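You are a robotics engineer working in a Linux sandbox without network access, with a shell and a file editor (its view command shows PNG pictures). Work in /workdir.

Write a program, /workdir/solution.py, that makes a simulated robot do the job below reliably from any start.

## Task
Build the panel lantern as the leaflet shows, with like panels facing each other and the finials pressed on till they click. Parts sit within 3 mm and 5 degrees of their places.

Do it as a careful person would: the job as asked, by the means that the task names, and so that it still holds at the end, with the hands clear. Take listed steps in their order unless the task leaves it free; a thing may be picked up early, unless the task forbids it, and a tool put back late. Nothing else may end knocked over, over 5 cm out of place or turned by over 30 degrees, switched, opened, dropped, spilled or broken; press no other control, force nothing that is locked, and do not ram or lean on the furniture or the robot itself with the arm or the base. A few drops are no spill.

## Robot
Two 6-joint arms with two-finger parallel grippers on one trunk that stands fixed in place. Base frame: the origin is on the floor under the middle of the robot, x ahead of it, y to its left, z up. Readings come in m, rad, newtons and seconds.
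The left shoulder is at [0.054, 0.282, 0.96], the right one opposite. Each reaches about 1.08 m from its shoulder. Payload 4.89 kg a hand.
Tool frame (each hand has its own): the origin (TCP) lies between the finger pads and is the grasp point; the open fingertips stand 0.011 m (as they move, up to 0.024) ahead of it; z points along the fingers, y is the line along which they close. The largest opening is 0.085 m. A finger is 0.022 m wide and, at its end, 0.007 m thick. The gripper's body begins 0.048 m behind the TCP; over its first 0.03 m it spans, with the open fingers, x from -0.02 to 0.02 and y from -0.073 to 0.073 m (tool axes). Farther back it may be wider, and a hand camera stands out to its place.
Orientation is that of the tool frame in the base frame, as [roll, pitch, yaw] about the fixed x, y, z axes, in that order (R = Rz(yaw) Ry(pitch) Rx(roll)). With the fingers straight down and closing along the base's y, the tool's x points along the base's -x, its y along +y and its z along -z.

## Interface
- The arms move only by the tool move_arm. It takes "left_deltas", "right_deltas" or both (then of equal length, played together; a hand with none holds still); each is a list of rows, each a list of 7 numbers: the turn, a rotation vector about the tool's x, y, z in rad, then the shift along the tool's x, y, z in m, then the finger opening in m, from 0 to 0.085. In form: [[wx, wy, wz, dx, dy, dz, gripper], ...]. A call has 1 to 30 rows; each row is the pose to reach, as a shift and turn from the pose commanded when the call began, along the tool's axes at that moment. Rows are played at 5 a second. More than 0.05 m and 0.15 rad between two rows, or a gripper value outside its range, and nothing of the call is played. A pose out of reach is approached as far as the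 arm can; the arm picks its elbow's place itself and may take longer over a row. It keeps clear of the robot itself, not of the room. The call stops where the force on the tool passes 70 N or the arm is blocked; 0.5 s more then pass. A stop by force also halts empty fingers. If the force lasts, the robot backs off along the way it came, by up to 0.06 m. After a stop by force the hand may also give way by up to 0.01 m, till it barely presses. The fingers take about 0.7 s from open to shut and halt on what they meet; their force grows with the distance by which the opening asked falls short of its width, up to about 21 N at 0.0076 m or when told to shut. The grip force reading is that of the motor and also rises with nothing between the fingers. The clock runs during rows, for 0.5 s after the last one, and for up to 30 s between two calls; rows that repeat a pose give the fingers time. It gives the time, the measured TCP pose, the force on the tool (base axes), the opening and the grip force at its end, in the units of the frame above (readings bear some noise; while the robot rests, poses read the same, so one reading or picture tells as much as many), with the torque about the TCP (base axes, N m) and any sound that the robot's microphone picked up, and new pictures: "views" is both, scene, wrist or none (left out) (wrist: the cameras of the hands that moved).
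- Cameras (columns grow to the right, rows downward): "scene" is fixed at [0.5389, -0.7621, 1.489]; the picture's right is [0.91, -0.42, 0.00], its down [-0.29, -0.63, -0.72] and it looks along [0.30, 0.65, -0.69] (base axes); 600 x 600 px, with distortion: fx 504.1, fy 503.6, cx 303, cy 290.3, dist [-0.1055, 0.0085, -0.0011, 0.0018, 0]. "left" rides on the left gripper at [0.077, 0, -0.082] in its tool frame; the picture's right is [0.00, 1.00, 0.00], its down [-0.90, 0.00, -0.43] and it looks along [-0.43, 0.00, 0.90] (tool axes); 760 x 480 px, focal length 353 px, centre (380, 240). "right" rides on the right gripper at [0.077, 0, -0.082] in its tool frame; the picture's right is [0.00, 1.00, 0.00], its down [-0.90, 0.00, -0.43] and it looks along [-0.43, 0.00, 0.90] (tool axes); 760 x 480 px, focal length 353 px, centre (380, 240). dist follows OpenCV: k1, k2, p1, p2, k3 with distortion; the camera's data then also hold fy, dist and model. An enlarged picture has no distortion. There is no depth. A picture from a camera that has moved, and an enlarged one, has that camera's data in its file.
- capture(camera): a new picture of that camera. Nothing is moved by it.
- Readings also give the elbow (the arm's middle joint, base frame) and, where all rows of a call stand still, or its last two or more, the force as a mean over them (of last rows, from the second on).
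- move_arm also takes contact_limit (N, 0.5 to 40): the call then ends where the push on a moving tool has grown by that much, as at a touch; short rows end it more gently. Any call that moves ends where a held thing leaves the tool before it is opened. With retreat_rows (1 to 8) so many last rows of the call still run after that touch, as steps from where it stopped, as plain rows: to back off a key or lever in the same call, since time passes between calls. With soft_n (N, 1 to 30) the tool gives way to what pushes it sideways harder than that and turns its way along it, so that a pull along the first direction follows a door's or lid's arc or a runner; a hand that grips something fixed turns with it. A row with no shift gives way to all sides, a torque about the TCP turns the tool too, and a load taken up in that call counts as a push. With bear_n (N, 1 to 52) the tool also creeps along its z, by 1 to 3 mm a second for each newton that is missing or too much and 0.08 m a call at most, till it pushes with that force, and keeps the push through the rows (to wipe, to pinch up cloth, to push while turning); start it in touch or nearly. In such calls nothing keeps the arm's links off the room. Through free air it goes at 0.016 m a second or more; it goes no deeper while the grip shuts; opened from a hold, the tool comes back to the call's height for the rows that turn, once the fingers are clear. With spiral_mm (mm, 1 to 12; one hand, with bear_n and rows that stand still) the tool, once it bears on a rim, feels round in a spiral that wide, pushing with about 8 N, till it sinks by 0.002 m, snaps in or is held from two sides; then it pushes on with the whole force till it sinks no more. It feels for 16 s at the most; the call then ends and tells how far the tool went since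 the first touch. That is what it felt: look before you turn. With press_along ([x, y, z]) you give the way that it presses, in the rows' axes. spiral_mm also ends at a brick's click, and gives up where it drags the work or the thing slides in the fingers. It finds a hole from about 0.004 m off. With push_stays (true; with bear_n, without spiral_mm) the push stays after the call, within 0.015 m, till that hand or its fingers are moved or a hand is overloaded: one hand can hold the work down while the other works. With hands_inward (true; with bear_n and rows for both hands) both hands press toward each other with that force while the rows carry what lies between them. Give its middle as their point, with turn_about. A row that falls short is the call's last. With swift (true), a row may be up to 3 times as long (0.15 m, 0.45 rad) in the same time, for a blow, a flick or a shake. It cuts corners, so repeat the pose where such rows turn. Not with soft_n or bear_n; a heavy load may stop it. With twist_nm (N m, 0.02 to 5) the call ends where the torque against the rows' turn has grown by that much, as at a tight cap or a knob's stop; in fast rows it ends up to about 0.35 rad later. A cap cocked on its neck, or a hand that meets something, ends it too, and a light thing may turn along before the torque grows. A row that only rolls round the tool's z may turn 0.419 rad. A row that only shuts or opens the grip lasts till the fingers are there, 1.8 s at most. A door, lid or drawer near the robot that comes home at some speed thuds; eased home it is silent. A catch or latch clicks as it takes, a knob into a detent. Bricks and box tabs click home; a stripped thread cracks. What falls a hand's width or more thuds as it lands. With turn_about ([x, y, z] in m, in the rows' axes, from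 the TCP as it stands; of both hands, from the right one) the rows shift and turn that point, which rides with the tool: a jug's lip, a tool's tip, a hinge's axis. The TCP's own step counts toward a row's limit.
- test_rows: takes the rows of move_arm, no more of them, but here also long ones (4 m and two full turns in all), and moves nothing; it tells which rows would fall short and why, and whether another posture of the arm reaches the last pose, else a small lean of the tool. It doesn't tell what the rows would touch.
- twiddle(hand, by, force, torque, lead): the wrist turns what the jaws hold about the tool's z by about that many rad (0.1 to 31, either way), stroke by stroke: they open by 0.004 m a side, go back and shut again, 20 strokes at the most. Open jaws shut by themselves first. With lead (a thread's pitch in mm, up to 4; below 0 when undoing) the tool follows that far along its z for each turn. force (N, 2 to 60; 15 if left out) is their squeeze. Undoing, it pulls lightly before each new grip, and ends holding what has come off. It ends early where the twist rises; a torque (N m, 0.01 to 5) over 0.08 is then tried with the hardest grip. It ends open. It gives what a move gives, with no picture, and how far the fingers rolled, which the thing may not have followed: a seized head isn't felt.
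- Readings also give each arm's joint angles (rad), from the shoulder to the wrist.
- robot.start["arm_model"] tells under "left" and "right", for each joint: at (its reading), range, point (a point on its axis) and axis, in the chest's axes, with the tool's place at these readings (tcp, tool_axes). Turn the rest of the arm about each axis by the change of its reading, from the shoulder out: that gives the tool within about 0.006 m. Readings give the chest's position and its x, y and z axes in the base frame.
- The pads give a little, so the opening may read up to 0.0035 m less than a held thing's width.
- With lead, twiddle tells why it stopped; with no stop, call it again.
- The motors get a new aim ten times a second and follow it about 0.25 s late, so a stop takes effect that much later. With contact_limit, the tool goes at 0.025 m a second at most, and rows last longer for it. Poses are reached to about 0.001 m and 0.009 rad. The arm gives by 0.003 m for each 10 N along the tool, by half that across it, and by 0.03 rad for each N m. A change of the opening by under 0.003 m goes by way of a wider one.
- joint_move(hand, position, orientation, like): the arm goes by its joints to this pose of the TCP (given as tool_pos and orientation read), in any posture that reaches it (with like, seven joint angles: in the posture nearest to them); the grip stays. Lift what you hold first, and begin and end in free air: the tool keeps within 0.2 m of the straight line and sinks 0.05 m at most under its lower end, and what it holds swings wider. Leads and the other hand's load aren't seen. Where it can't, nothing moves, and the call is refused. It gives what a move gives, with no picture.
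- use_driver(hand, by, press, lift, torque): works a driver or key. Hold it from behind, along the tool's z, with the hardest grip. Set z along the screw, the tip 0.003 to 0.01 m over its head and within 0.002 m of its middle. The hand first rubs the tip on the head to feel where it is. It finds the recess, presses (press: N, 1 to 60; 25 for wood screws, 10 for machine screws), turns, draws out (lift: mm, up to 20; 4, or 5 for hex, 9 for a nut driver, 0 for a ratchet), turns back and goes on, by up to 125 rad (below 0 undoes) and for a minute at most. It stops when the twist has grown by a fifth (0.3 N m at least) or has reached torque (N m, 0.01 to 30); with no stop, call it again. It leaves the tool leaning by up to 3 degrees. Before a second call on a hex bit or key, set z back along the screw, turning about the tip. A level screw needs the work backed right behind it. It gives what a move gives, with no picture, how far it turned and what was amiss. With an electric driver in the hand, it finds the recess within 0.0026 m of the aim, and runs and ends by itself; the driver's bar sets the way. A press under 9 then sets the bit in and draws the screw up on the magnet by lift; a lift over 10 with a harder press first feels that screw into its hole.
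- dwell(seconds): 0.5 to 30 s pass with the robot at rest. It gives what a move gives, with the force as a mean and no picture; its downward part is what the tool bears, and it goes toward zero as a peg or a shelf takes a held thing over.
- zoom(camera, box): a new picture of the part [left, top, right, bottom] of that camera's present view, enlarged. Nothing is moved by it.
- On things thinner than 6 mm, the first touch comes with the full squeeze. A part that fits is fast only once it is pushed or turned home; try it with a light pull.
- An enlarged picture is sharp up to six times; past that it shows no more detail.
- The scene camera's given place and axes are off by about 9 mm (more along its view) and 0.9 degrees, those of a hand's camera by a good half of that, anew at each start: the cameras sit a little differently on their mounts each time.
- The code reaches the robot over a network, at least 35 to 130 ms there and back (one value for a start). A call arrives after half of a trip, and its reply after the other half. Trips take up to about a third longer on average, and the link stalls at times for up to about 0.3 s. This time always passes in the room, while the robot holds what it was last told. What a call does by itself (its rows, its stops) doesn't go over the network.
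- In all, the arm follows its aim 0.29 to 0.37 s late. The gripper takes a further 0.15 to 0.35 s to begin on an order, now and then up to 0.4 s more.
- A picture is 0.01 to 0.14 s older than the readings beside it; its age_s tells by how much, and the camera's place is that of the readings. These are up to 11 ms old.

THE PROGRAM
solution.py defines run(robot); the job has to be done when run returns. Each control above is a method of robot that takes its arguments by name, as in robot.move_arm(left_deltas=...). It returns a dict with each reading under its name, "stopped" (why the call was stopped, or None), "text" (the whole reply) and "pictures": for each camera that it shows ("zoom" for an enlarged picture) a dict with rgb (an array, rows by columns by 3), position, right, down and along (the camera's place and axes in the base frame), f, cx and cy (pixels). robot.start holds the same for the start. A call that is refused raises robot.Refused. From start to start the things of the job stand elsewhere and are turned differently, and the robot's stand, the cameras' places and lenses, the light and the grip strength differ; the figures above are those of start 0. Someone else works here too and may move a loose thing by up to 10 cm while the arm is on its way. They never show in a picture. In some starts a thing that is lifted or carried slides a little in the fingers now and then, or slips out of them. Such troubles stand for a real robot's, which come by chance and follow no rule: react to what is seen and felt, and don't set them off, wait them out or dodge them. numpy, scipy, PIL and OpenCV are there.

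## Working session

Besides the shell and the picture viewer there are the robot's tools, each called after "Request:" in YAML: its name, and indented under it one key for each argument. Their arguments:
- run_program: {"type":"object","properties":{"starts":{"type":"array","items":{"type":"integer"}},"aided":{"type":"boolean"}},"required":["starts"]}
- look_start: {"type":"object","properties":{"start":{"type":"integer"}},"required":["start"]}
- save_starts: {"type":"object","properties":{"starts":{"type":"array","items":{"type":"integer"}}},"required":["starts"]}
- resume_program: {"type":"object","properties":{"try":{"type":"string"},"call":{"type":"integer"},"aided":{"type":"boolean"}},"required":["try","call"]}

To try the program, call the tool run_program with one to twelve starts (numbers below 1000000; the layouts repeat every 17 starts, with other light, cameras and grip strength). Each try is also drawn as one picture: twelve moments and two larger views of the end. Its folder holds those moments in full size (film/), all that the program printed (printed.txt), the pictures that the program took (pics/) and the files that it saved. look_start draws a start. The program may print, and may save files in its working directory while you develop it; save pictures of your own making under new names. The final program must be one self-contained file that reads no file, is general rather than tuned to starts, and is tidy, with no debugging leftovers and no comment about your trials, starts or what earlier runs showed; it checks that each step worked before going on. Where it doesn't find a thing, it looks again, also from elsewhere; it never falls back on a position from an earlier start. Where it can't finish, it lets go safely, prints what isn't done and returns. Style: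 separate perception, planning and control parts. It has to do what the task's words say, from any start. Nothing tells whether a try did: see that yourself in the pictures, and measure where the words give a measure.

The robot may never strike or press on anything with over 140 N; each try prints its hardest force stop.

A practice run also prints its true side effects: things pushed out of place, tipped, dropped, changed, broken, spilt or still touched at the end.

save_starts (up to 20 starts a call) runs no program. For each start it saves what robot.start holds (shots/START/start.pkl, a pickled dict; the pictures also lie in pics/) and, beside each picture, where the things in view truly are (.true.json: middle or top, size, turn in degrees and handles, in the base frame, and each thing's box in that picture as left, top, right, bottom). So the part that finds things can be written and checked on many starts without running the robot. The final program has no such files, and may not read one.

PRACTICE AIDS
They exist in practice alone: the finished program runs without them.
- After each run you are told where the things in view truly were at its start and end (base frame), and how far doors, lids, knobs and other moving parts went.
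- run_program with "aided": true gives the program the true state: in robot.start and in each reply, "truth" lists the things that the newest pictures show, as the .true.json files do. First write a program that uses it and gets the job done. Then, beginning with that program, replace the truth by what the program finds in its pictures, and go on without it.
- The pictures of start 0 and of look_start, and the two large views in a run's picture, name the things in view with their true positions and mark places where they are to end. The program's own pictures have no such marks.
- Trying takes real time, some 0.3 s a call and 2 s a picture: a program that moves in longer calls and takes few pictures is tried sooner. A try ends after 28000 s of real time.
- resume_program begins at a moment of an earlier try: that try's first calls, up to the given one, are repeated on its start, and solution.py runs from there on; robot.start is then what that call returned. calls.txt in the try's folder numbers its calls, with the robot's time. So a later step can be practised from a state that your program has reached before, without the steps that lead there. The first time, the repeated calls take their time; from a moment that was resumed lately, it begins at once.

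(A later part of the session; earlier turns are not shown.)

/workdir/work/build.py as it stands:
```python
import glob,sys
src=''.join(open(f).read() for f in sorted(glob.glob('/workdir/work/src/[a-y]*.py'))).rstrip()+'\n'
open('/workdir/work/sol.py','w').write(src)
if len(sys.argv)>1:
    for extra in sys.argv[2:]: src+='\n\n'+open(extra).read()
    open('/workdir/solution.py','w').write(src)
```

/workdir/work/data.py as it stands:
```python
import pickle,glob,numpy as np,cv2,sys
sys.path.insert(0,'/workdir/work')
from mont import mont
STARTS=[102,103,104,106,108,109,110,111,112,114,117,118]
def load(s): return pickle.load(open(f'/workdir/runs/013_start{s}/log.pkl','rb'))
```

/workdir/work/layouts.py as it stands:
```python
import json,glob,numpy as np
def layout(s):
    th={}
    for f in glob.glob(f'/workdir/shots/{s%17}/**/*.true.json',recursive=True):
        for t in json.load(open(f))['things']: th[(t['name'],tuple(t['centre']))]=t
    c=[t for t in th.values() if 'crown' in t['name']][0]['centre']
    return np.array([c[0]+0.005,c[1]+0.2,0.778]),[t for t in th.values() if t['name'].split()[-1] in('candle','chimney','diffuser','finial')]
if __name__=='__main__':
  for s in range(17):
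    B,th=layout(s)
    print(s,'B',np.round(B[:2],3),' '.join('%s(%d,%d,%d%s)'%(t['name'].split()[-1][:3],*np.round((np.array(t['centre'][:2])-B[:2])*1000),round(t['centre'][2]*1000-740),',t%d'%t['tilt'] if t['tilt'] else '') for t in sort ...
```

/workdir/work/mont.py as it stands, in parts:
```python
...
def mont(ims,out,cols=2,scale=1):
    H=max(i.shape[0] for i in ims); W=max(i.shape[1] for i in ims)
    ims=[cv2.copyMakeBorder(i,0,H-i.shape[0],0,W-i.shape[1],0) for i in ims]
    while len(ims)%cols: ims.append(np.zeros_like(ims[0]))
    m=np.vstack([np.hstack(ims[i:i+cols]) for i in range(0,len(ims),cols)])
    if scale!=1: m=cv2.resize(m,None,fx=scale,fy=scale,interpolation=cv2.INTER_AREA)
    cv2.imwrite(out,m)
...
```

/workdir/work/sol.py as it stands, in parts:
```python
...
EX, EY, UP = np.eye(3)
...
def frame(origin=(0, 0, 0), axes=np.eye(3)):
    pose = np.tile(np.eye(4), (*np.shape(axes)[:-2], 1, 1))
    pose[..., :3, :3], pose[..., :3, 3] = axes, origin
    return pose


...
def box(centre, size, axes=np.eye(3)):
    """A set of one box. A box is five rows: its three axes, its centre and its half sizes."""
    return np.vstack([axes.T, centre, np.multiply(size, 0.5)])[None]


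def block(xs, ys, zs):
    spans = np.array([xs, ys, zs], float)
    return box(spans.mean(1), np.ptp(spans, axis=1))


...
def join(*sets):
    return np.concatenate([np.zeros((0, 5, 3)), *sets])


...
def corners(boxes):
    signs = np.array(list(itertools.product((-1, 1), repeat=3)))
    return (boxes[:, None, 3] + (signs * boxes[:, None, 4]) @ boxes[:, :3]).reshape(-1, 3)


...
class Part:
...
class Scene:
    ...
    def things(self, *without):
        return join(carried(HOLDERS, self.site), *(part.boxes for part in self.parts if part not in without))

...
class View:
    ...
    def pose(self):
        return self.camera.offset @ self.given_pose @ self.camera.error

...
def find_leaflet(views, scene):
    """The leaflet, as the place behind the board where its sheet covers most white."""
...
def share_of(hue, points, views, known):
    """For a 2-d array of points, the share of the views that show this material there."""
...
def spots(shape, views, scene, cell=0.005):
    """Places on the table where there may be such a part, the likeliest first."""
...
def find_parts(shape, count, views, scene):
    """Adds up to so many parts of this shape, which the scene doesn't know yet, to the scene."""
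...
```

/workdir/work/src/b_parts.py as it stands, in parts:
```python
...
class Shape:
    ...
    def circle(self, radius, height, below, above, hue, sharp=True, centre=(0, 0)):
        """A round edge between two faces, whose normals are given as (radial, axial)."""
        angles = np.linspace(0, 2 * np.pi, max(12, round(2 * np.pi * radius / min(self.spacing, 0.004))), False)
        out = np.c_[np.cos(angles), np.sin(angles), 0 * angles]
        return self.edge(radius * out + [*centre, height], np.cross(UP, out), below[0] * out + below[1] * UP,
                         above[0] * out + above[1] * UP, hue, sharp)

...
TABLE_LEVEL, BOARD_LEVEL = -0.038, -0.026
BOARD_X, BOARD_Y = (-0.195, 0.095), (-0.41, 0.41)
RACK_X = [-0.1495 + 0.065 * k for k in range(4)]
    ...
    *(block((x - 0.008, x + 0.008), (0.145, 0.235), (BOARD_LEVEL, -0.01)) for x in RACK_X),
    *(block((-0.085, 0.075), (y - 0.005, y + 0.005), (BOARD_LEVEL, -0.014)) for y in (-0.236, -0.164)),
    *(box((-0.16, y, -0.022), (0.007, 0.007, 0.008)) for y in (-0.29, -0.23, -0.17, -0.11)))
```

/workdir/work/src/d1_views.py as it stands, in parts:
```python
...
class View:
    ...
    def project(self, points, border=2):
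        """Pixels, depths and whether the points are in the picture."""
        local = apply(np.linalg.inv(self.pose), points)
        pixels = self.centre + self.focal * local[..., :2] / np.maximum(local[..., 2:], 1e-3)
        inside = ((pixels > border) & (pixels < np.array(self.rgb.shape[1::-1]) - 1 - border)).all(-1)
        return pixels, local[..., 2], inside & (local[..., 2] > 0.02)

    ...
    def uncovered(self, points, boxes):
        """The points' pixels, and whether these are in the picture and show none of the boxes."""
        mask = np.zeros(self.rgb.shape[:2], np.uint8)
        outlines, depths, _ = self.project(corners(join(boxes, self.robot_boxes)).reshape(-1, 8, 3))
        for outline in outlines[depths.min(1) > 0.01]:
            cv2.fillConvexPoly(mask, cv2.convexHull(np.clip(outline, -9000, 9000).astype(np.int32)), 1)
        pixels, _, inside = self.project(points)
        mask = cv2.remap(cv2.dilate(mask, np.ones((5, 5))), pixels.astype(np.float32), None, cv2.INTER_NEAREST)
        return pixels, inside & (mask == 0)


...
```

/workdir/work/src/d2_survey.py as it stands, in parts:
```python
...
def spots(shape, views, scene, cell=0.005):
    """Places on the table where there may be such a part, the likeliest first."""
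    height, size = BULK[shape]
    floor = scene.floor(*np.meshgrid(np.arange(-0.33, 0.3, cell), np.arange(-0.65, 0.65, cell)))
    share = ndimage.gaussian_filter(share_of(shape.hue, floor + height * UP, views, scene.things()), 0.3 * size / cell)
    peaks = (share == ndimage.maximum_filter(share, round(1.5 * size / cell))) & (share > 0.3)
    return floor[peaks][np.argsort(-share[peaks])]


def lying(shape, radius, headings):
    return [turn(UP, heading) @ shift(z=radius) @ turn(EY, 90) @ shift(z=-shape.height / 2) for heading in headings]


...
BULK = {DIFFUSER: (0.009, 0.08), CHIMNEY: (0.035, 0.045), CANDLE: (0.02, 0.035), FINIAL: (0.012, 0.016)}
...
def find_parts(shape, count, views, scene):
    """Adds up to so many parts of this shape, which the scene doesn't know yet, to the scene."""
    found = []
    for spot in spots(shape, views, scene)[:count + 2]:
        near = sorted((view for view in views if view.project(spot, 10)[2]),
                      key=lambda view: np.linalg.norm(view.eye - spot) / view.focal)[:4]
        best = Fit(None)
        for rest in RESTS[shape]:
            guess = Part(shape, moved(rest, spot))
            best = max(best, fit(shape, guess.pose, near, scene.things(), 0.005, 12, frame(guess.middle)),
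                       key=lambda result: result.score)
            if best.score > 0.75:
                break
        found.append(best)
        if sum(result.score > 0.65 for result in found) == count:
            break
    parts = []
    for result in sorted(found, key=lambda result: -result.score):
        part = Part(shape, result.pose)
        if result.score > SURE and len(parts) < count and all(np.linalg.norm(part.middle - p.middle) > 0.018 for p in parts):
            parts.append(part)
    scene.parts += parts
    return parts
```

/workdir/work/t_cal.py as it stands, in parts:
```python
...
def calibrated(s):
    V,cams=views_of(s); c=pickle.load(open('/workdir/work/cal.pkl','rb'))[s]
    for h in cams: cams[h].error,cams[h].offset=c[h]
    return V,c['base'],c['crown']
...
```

View /workdir/work/m.png

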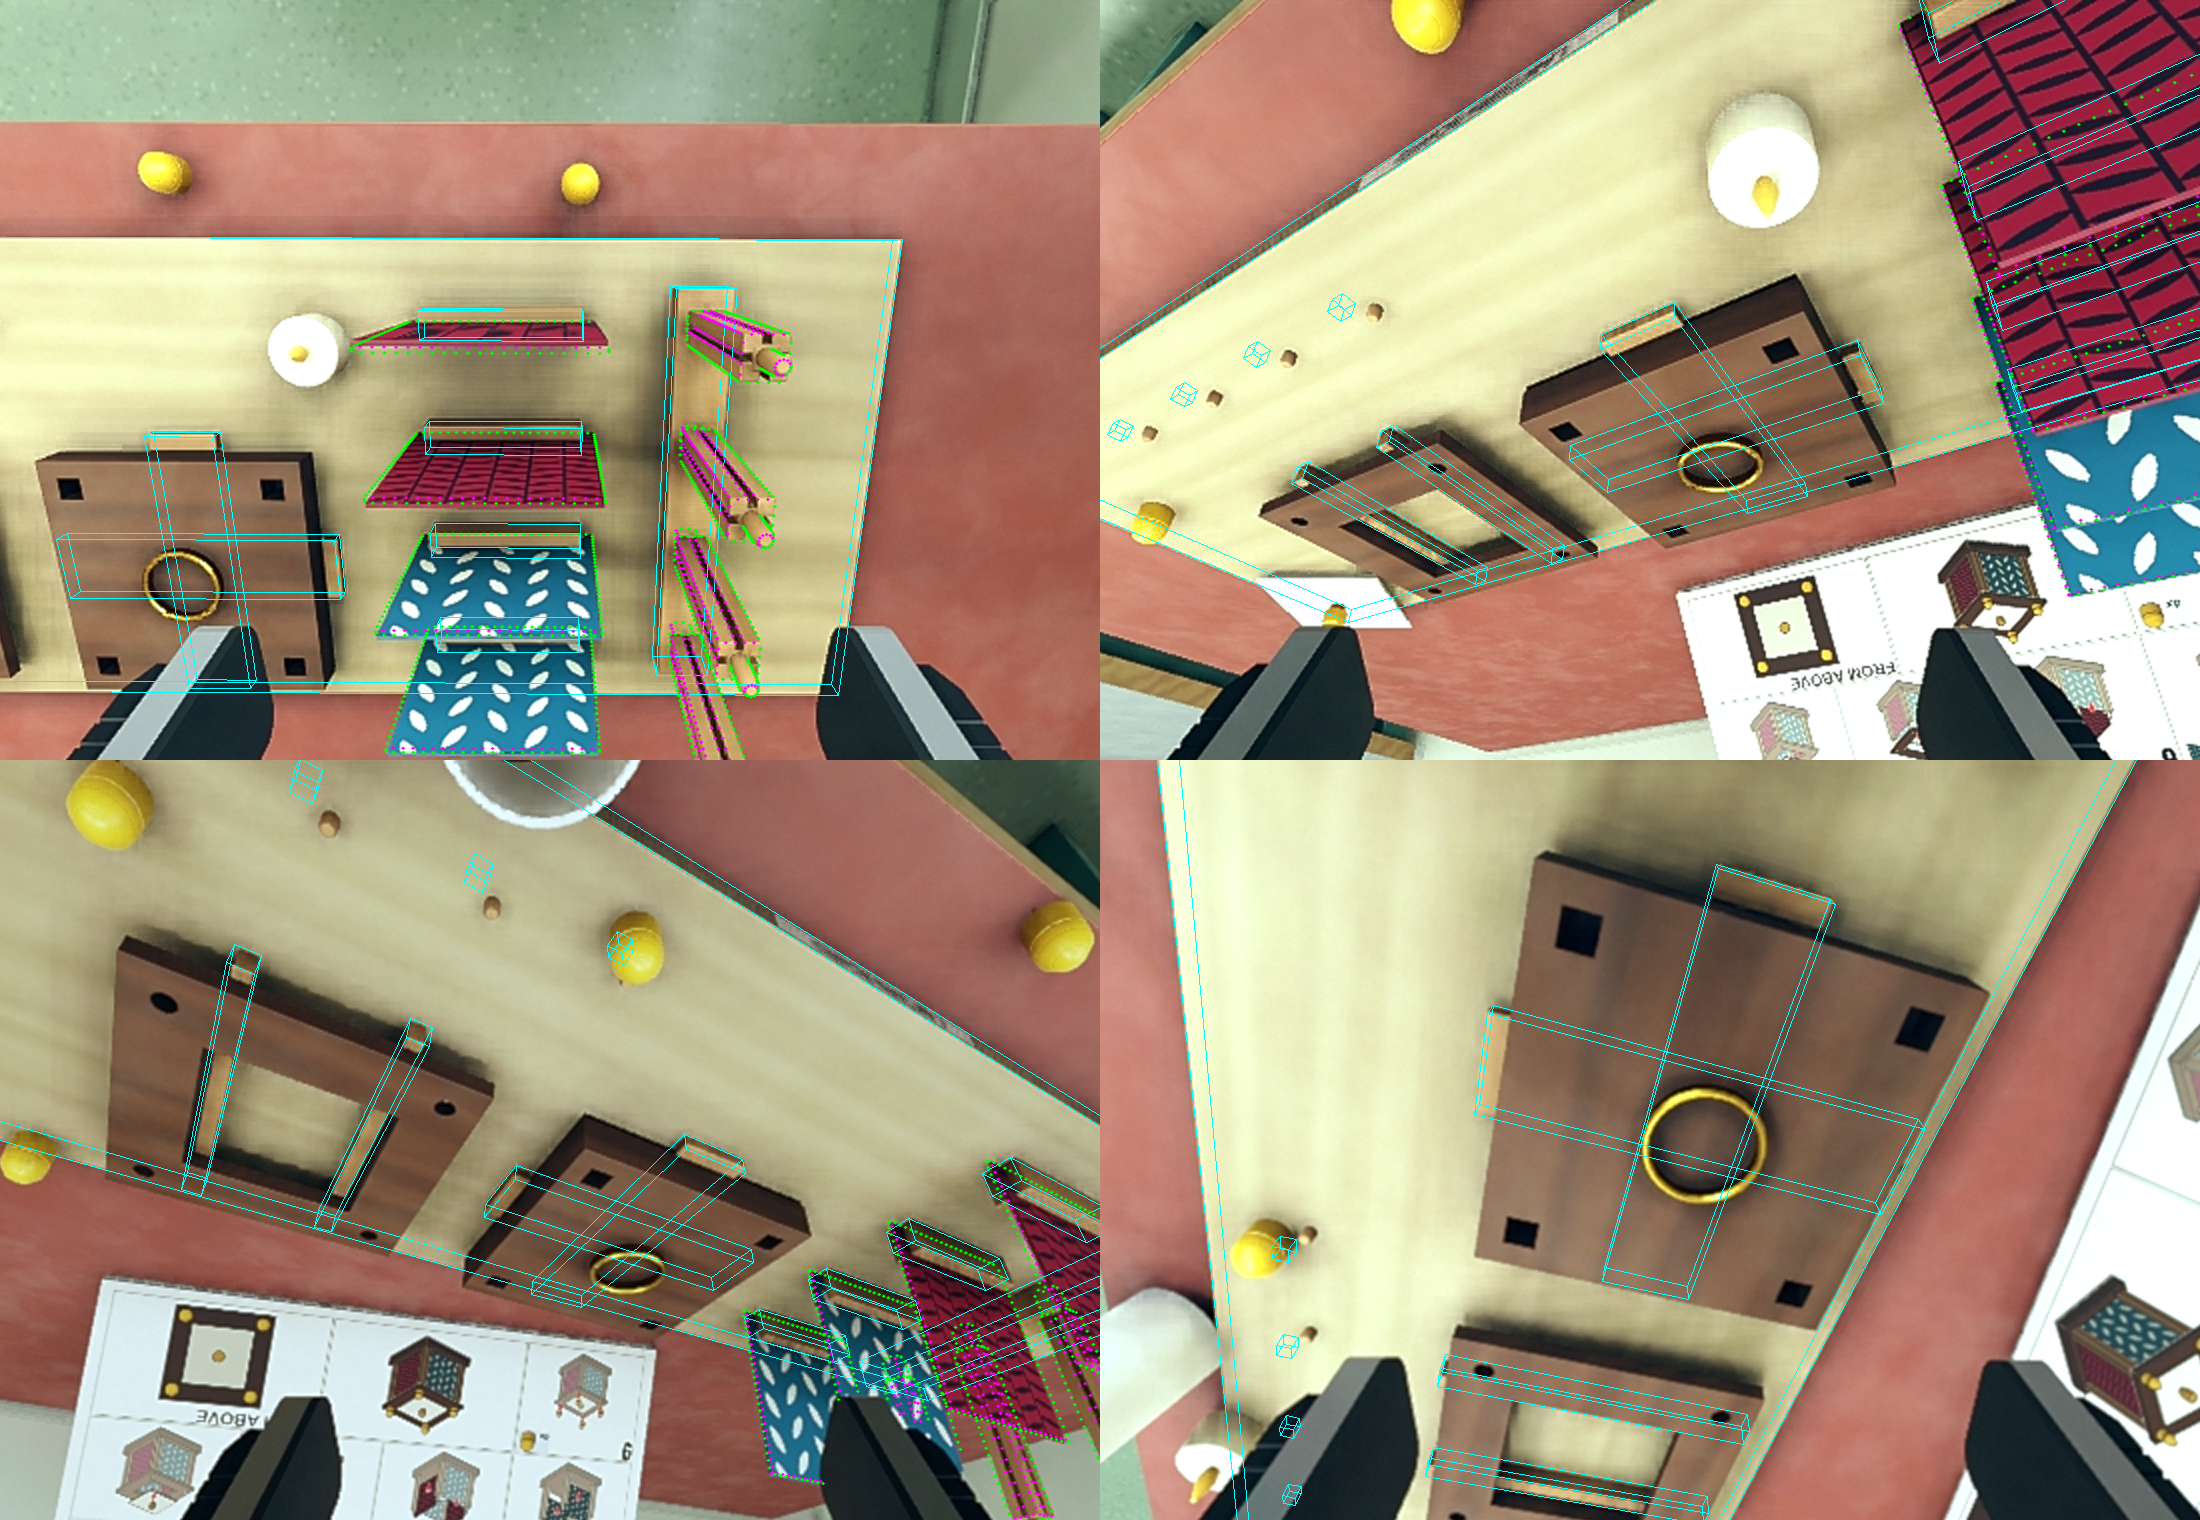

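```bash
cd /workdir/work; export OMP_NUM_THREADS=1; cat > t_sp.py <<'EOF'
from t_cal import *
V,base,crown=calibrated(112); v=[v for v in V if v.tag in('over','cal')][4]
for u in ((330,825),(492,908)):
    px=np.array([(u[0]+200+.5)/2-.5,(u[1]-760+.5)/2-.5]); d=v.pose[:3,:3]@np.r_[(px-v.centre)/v.focal,1]; print((v.eye+d*(base[2,3]-0.022-v.eye[2])/d[2]-base[:3,3])*1000)
ims=[]
for s in (102,103,106,112):
    V,base,crown=calibrated(s); B,th=layout(s); sc=S.Scene(base); sc.parts+=[S.Part(S.CROWN,crown)]+[S.Part(S.POST,base@X) for X in S.POST_RESTS]+[S.Part(S.RED_PANEL,base@X) for X in S.PANEL_RESTS]
    C=[v for v in V if v.tag in('over','cal')]; sc.parts.append(S.find_leaflet(C,sc)); S.find_parts(S.DIFFUSER,1,C,sc)
    floor=sc.floor(*np.meshgrid(np.arange(-0.33,0.3,.005),np.arange(-0.65,0.65,.005)))
    for shape in (S.CHIMNEY,S.CANDLE):
        m=S.share_of(S.WHITE,floor+S.BULK[shape][0]*S.UP,C,sc.things()); im=cv2.cvtColor(cv2.resize((m*255).astype(np.uint8),None,fx=2,fy=2),cv2.COLOR_GRAY2BGR)
        c=np.array([t['centre'] for t in th if shape.name in t['name']][0]); cv2.circle(im,tuple((((c-B)[:2]+[.33,.65])*400).astype(int)),12,(0,0,255)); ims.append(im)
        print(s,shape.name,np.linalg.norm((S.spots(shape,C,sc)-c)[:,:2],axis=1)*1000); S.find_parts(shape,1,C,sc)
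mont(ims,'m.png',8,0.8)
EOF
python3 t_sp.py
```

```text
[-150.38 -219.73  -22.  ]
[-150.53 -160.1   -22.  ]
102 chimney [ 311.6    15.25  490.87  567.08  757.47  643.47 1050.1  1050.34]
102 candle [449.82 539.75 385.49 130.79   7.57 649.98 428.54 416.99 369.4  672.67 799.52]
103 chimney [667.39 427.65 478.42 255.85 179.41 141.77 397.92  28.09 232.98 968.05 835.97 994.02]
103 candle [436.76 433.96 443.35 488.2  394.65 372.1    2.58 208.03 186.96 246.94 615.39 670.18 755.15 412.94 732.48  95.41]
106 chimney [  24.78  400.17  519.97  173.96  161.91  163.48  339.59  390.02  750.69 1036.27]
106 candle [147.41 183.48 451.45 547.72   2.92 409.42 129.64 260.38 631.51 319.69 951.8  206.52 970.89 997.66]
112 chimney [ 12.09  80.4  714.31 508.74 854.31 887.86 952.78 293.14 366.9  840.65 274.42]
112 candle [781.6  593.75 537.96 251.23 206.54   3.1  387.67 335.07 908.86  91.53 896.42 350.15 940.91 139.51]
```

View /workdir/work/m.png

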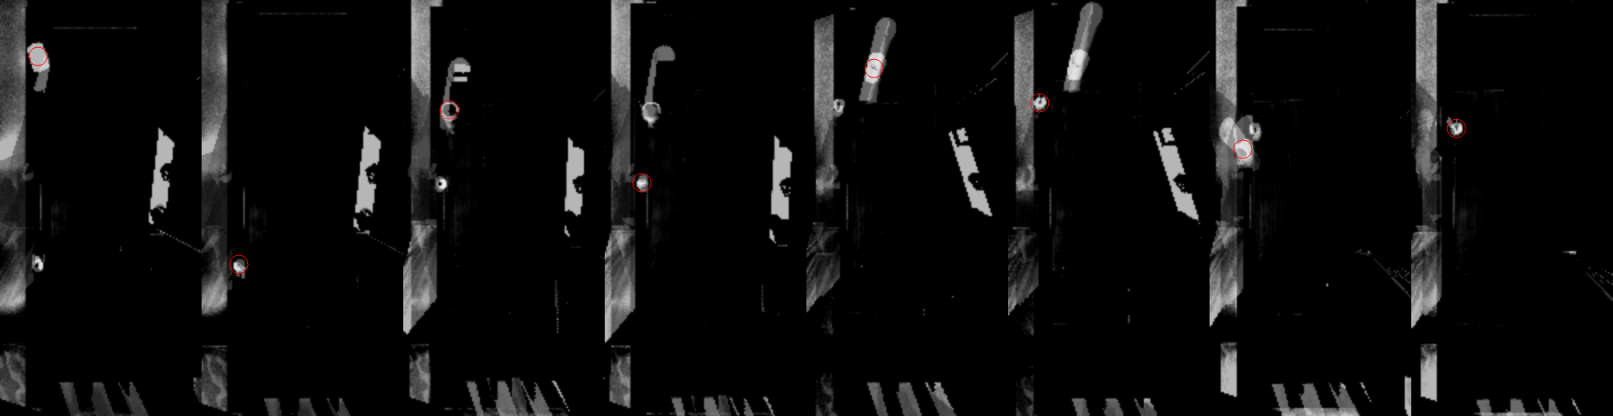

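```bash
cd /workdir/work; export OMP_NUM_THREADS=1; python3 - <<'EOF'
p='src/d1_views.py'; s=open(p).read()
a=s.index('        outlines, depths, _ = self.project(corners'); b=s.index('        pixels, _, inside = self.project(points)\n        mask')
s=s[:a]+'''        ends = corners(join(boxes, self.robot_boxes)).reshape(-1, 8, 1, 3)
        ahead = self.project(ends)[1][..., None] - 0.01
        cuts = np.clip(ahead / (ahead - ahead.swapaxes(1, 2) + 1e-12), 0, 1)
        outlines, depths, _ = self.project((ends + cuts * (ends.swapaxes(1, 2) - ends)).reshape(-1, 64, 3))
        for outline, in_front in zip(outlines, depths > 0.009):
            if in_front.any():
                cv2.fillConvexPoly(mask, cv2.convexHull(outline[in_front].astype(np.int32)), 1)
'''+s[b:]
open(p,'w').write(s)
p='src/d2_survey.py'; s=open(p).read()
a=s.index('    floor = scene.floor(*np.meshgrid'); b=s.index('def lying')
s=s[:a]+'''    floor = scene.floor(*np.meshgrid(np.arange(*TABLE_X, cell), np.arange(*TABLE_Y, cell)))
    share = share_of(shape.hue, floor + height * UP, views, scene.things())
    inner, outer = (ndimage.gaussian_filter(share, width * size / cell, mode='constant') for width in (0.3, 0.9))
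    blob = inner - 0.7 * outer
    peaks = (blob == ndimage.maximum_filter(blob, round(size / cell))) & (blob > 0.12)
    return floor[peaks][np.argsort(-blob[peaks])]


'''+s[b:]
s=s.replace("scene.things(), 0.005, 12, frame(guess.middle))","scene.things(), (spread, spread, 0.004), 12, frame(guess.middle))")
s=s.replace("    found = []\n    for spot","    found, spread = [], 0.003 + 0.1 * BULK[shape][1]\n    for spot")
open(p,'w').write(s)
p='src/b_parts.py'; s=open(p).read()
s=s.replace("BOARD_X, BOARD_Y =","TABLE_X, TABLE_Y = (-0.26, 0.28), (-0.62, 0.58)\nBOARD_X, BOARD_Y =")
s=s.replace("*(box((-0.16, y, -0.022), (0.007, 0.007, 0.008)) for y in (-0.29, -0.23, -0.17, -0.11)))","*(box((-0.1505, y, -0.022), (0.006, 0.006, 0.008)) for y in (-0.28, -0.22, -0.16, -0.1)))")
s=s.replace("*(block((-0.085, 0.075), (y - 0.005, y + 0.005), (BOARD_LEVEL, -0.014)) for y in (-0.236, -0.164)),","*(block((-0.09, 0.08), (y - 0.005, y + 0.005), (BOARD_LEVEL, -0.012)) for y in (-0.236, -0.164)),")
open(p,'w').write(s)
EOF
python3 build.py; python3 t_det.py | cut -d'|' -f2-
```

```text
 dif 0.5s 0.7/6(7)/0.75 | chi 0.4s 1.5/89(90)/0.82 | can 1.1s 1.6/24(25)/0.69 | fin 4.1s 1.3/3(0)/0.75 0.9/2(0)/0.68 1.2/3(0)/0.67 0.6/1(0)/0.65 
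 dif 0.9s 0.8/0(0)/0.69 | chi 4.0s 1.5/0(0)/0.71 | can 0.3s 1.4/24(25)/0.78 | fin 3.7s 0.5/1(0)/0.66 0.6/0(0)/0.67 0.9/3(0)/0.64 0.8/89(89)/0.56 
 dif 0.4s 1.3/0(0)/0.78 | chi 0.9s 1.0/89(90)/0.68 | can 2.2s 1.7/0(0)/0.63 | fin 2.1s 0.9/4(0)/0.88 1.3/3(0)/0.75 1.2/2(0)/0.74 1.1/1(0)/0.67 
 dif 0.4s 0.7/0(0)/0.77 | chi 3.0s 2.9/0(0)/0.65 | can 0.9s 2.9/0(0)/0.73 | fin 3.8s 1.0/0(0)/0.71 1.5/9(0)/0.72 0.9/0(0)/0.71 1.1/1(0)/0.69 
 dif 0.5s 0.4/0(0)/0.76 | chi 1.8s 0.5/0(0)/0.67 | can 2.9s MISSING | fin 3.8s 0.9/1(0)/0.76 0.5/0(0)/0.66 1.0/7(0)/0.66 0.2/1(0)/0.65 
 dif 1.0s 0.8/7(8)/0.74 | chi 3.6s 0.9/0(0)/0.63 | can 1.5s 2.0/0(0)/0.68 | fin 4.3s 1.4/4(0)/0.71 0.7/0(0)/0.67 0.8/0(0)/0.66 0.7/0(0)/0.67 
 dif 0.4s 1.0/0(0)/0.76 | chi 1.7s 0.3/0(0)/0.64 | can 3.8s 1.5/0(0)/0.61 | fin 3.0s 0.8/0(0)/0.77 0.5/2(0)/0.70 0.8/12(0)/0.64 0.3/0(0)/0.65 
 dif 0.5s 0.3/10(12)/0.77 | chi 2.1s 1.3/0(0)/0.67 | can 1.0s 2.6/3(0)/0.65 | fin 4.9s 1.1/2(0)/0.63 0.7/90(89)/0.57 1.0/2(0)/0.63 2.3/17(0)/0.60 
 dif 1.1s 1.1/7(8)/0.73 | chi 1.6s 1.2/14(15)/0.72 | can 2.6s 2.1/2(0)/0.59 | fin 3.8s 1.4/1(0)/0.73 1.4/1(0)/0.68 1.2/0(0)/0.66 1.4/0(0)/0.69 
 dif 0.4s 0.6/0(0)/0.77 | chi 0.4s 0.6/89(90)/0.66 | can 2.0s 2.1/0(0)/0.72 | fin 3.9s 0.6/1(0)/0.68 0.7/0(0)/0.69 0.5/3(0)/0.70 0.4/89(87)/0.64 
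 dif 0.4s 0.7/11(12)/0.75 | chi 3.7s MISSING | can 3.8s 1.0/0(0)/0.58 | fin 3.7s 1.4/1(0)/0.69 1.6/2(0)/0.66 1.1/0(0)/0.64 1.3/3(0)/0.67 
 dif 0.7s 0.9/0(0)/0.74 | chi 0.3s 1.6/14(15)/0.81 | can 0.3s 0.8/22(23)/0.76 | fin 2.8s 1.4/15(0)/0.65 0.8/2(0)/0.64 0.3/2(0)/0.66 0.4/1(0)/0.67 
```

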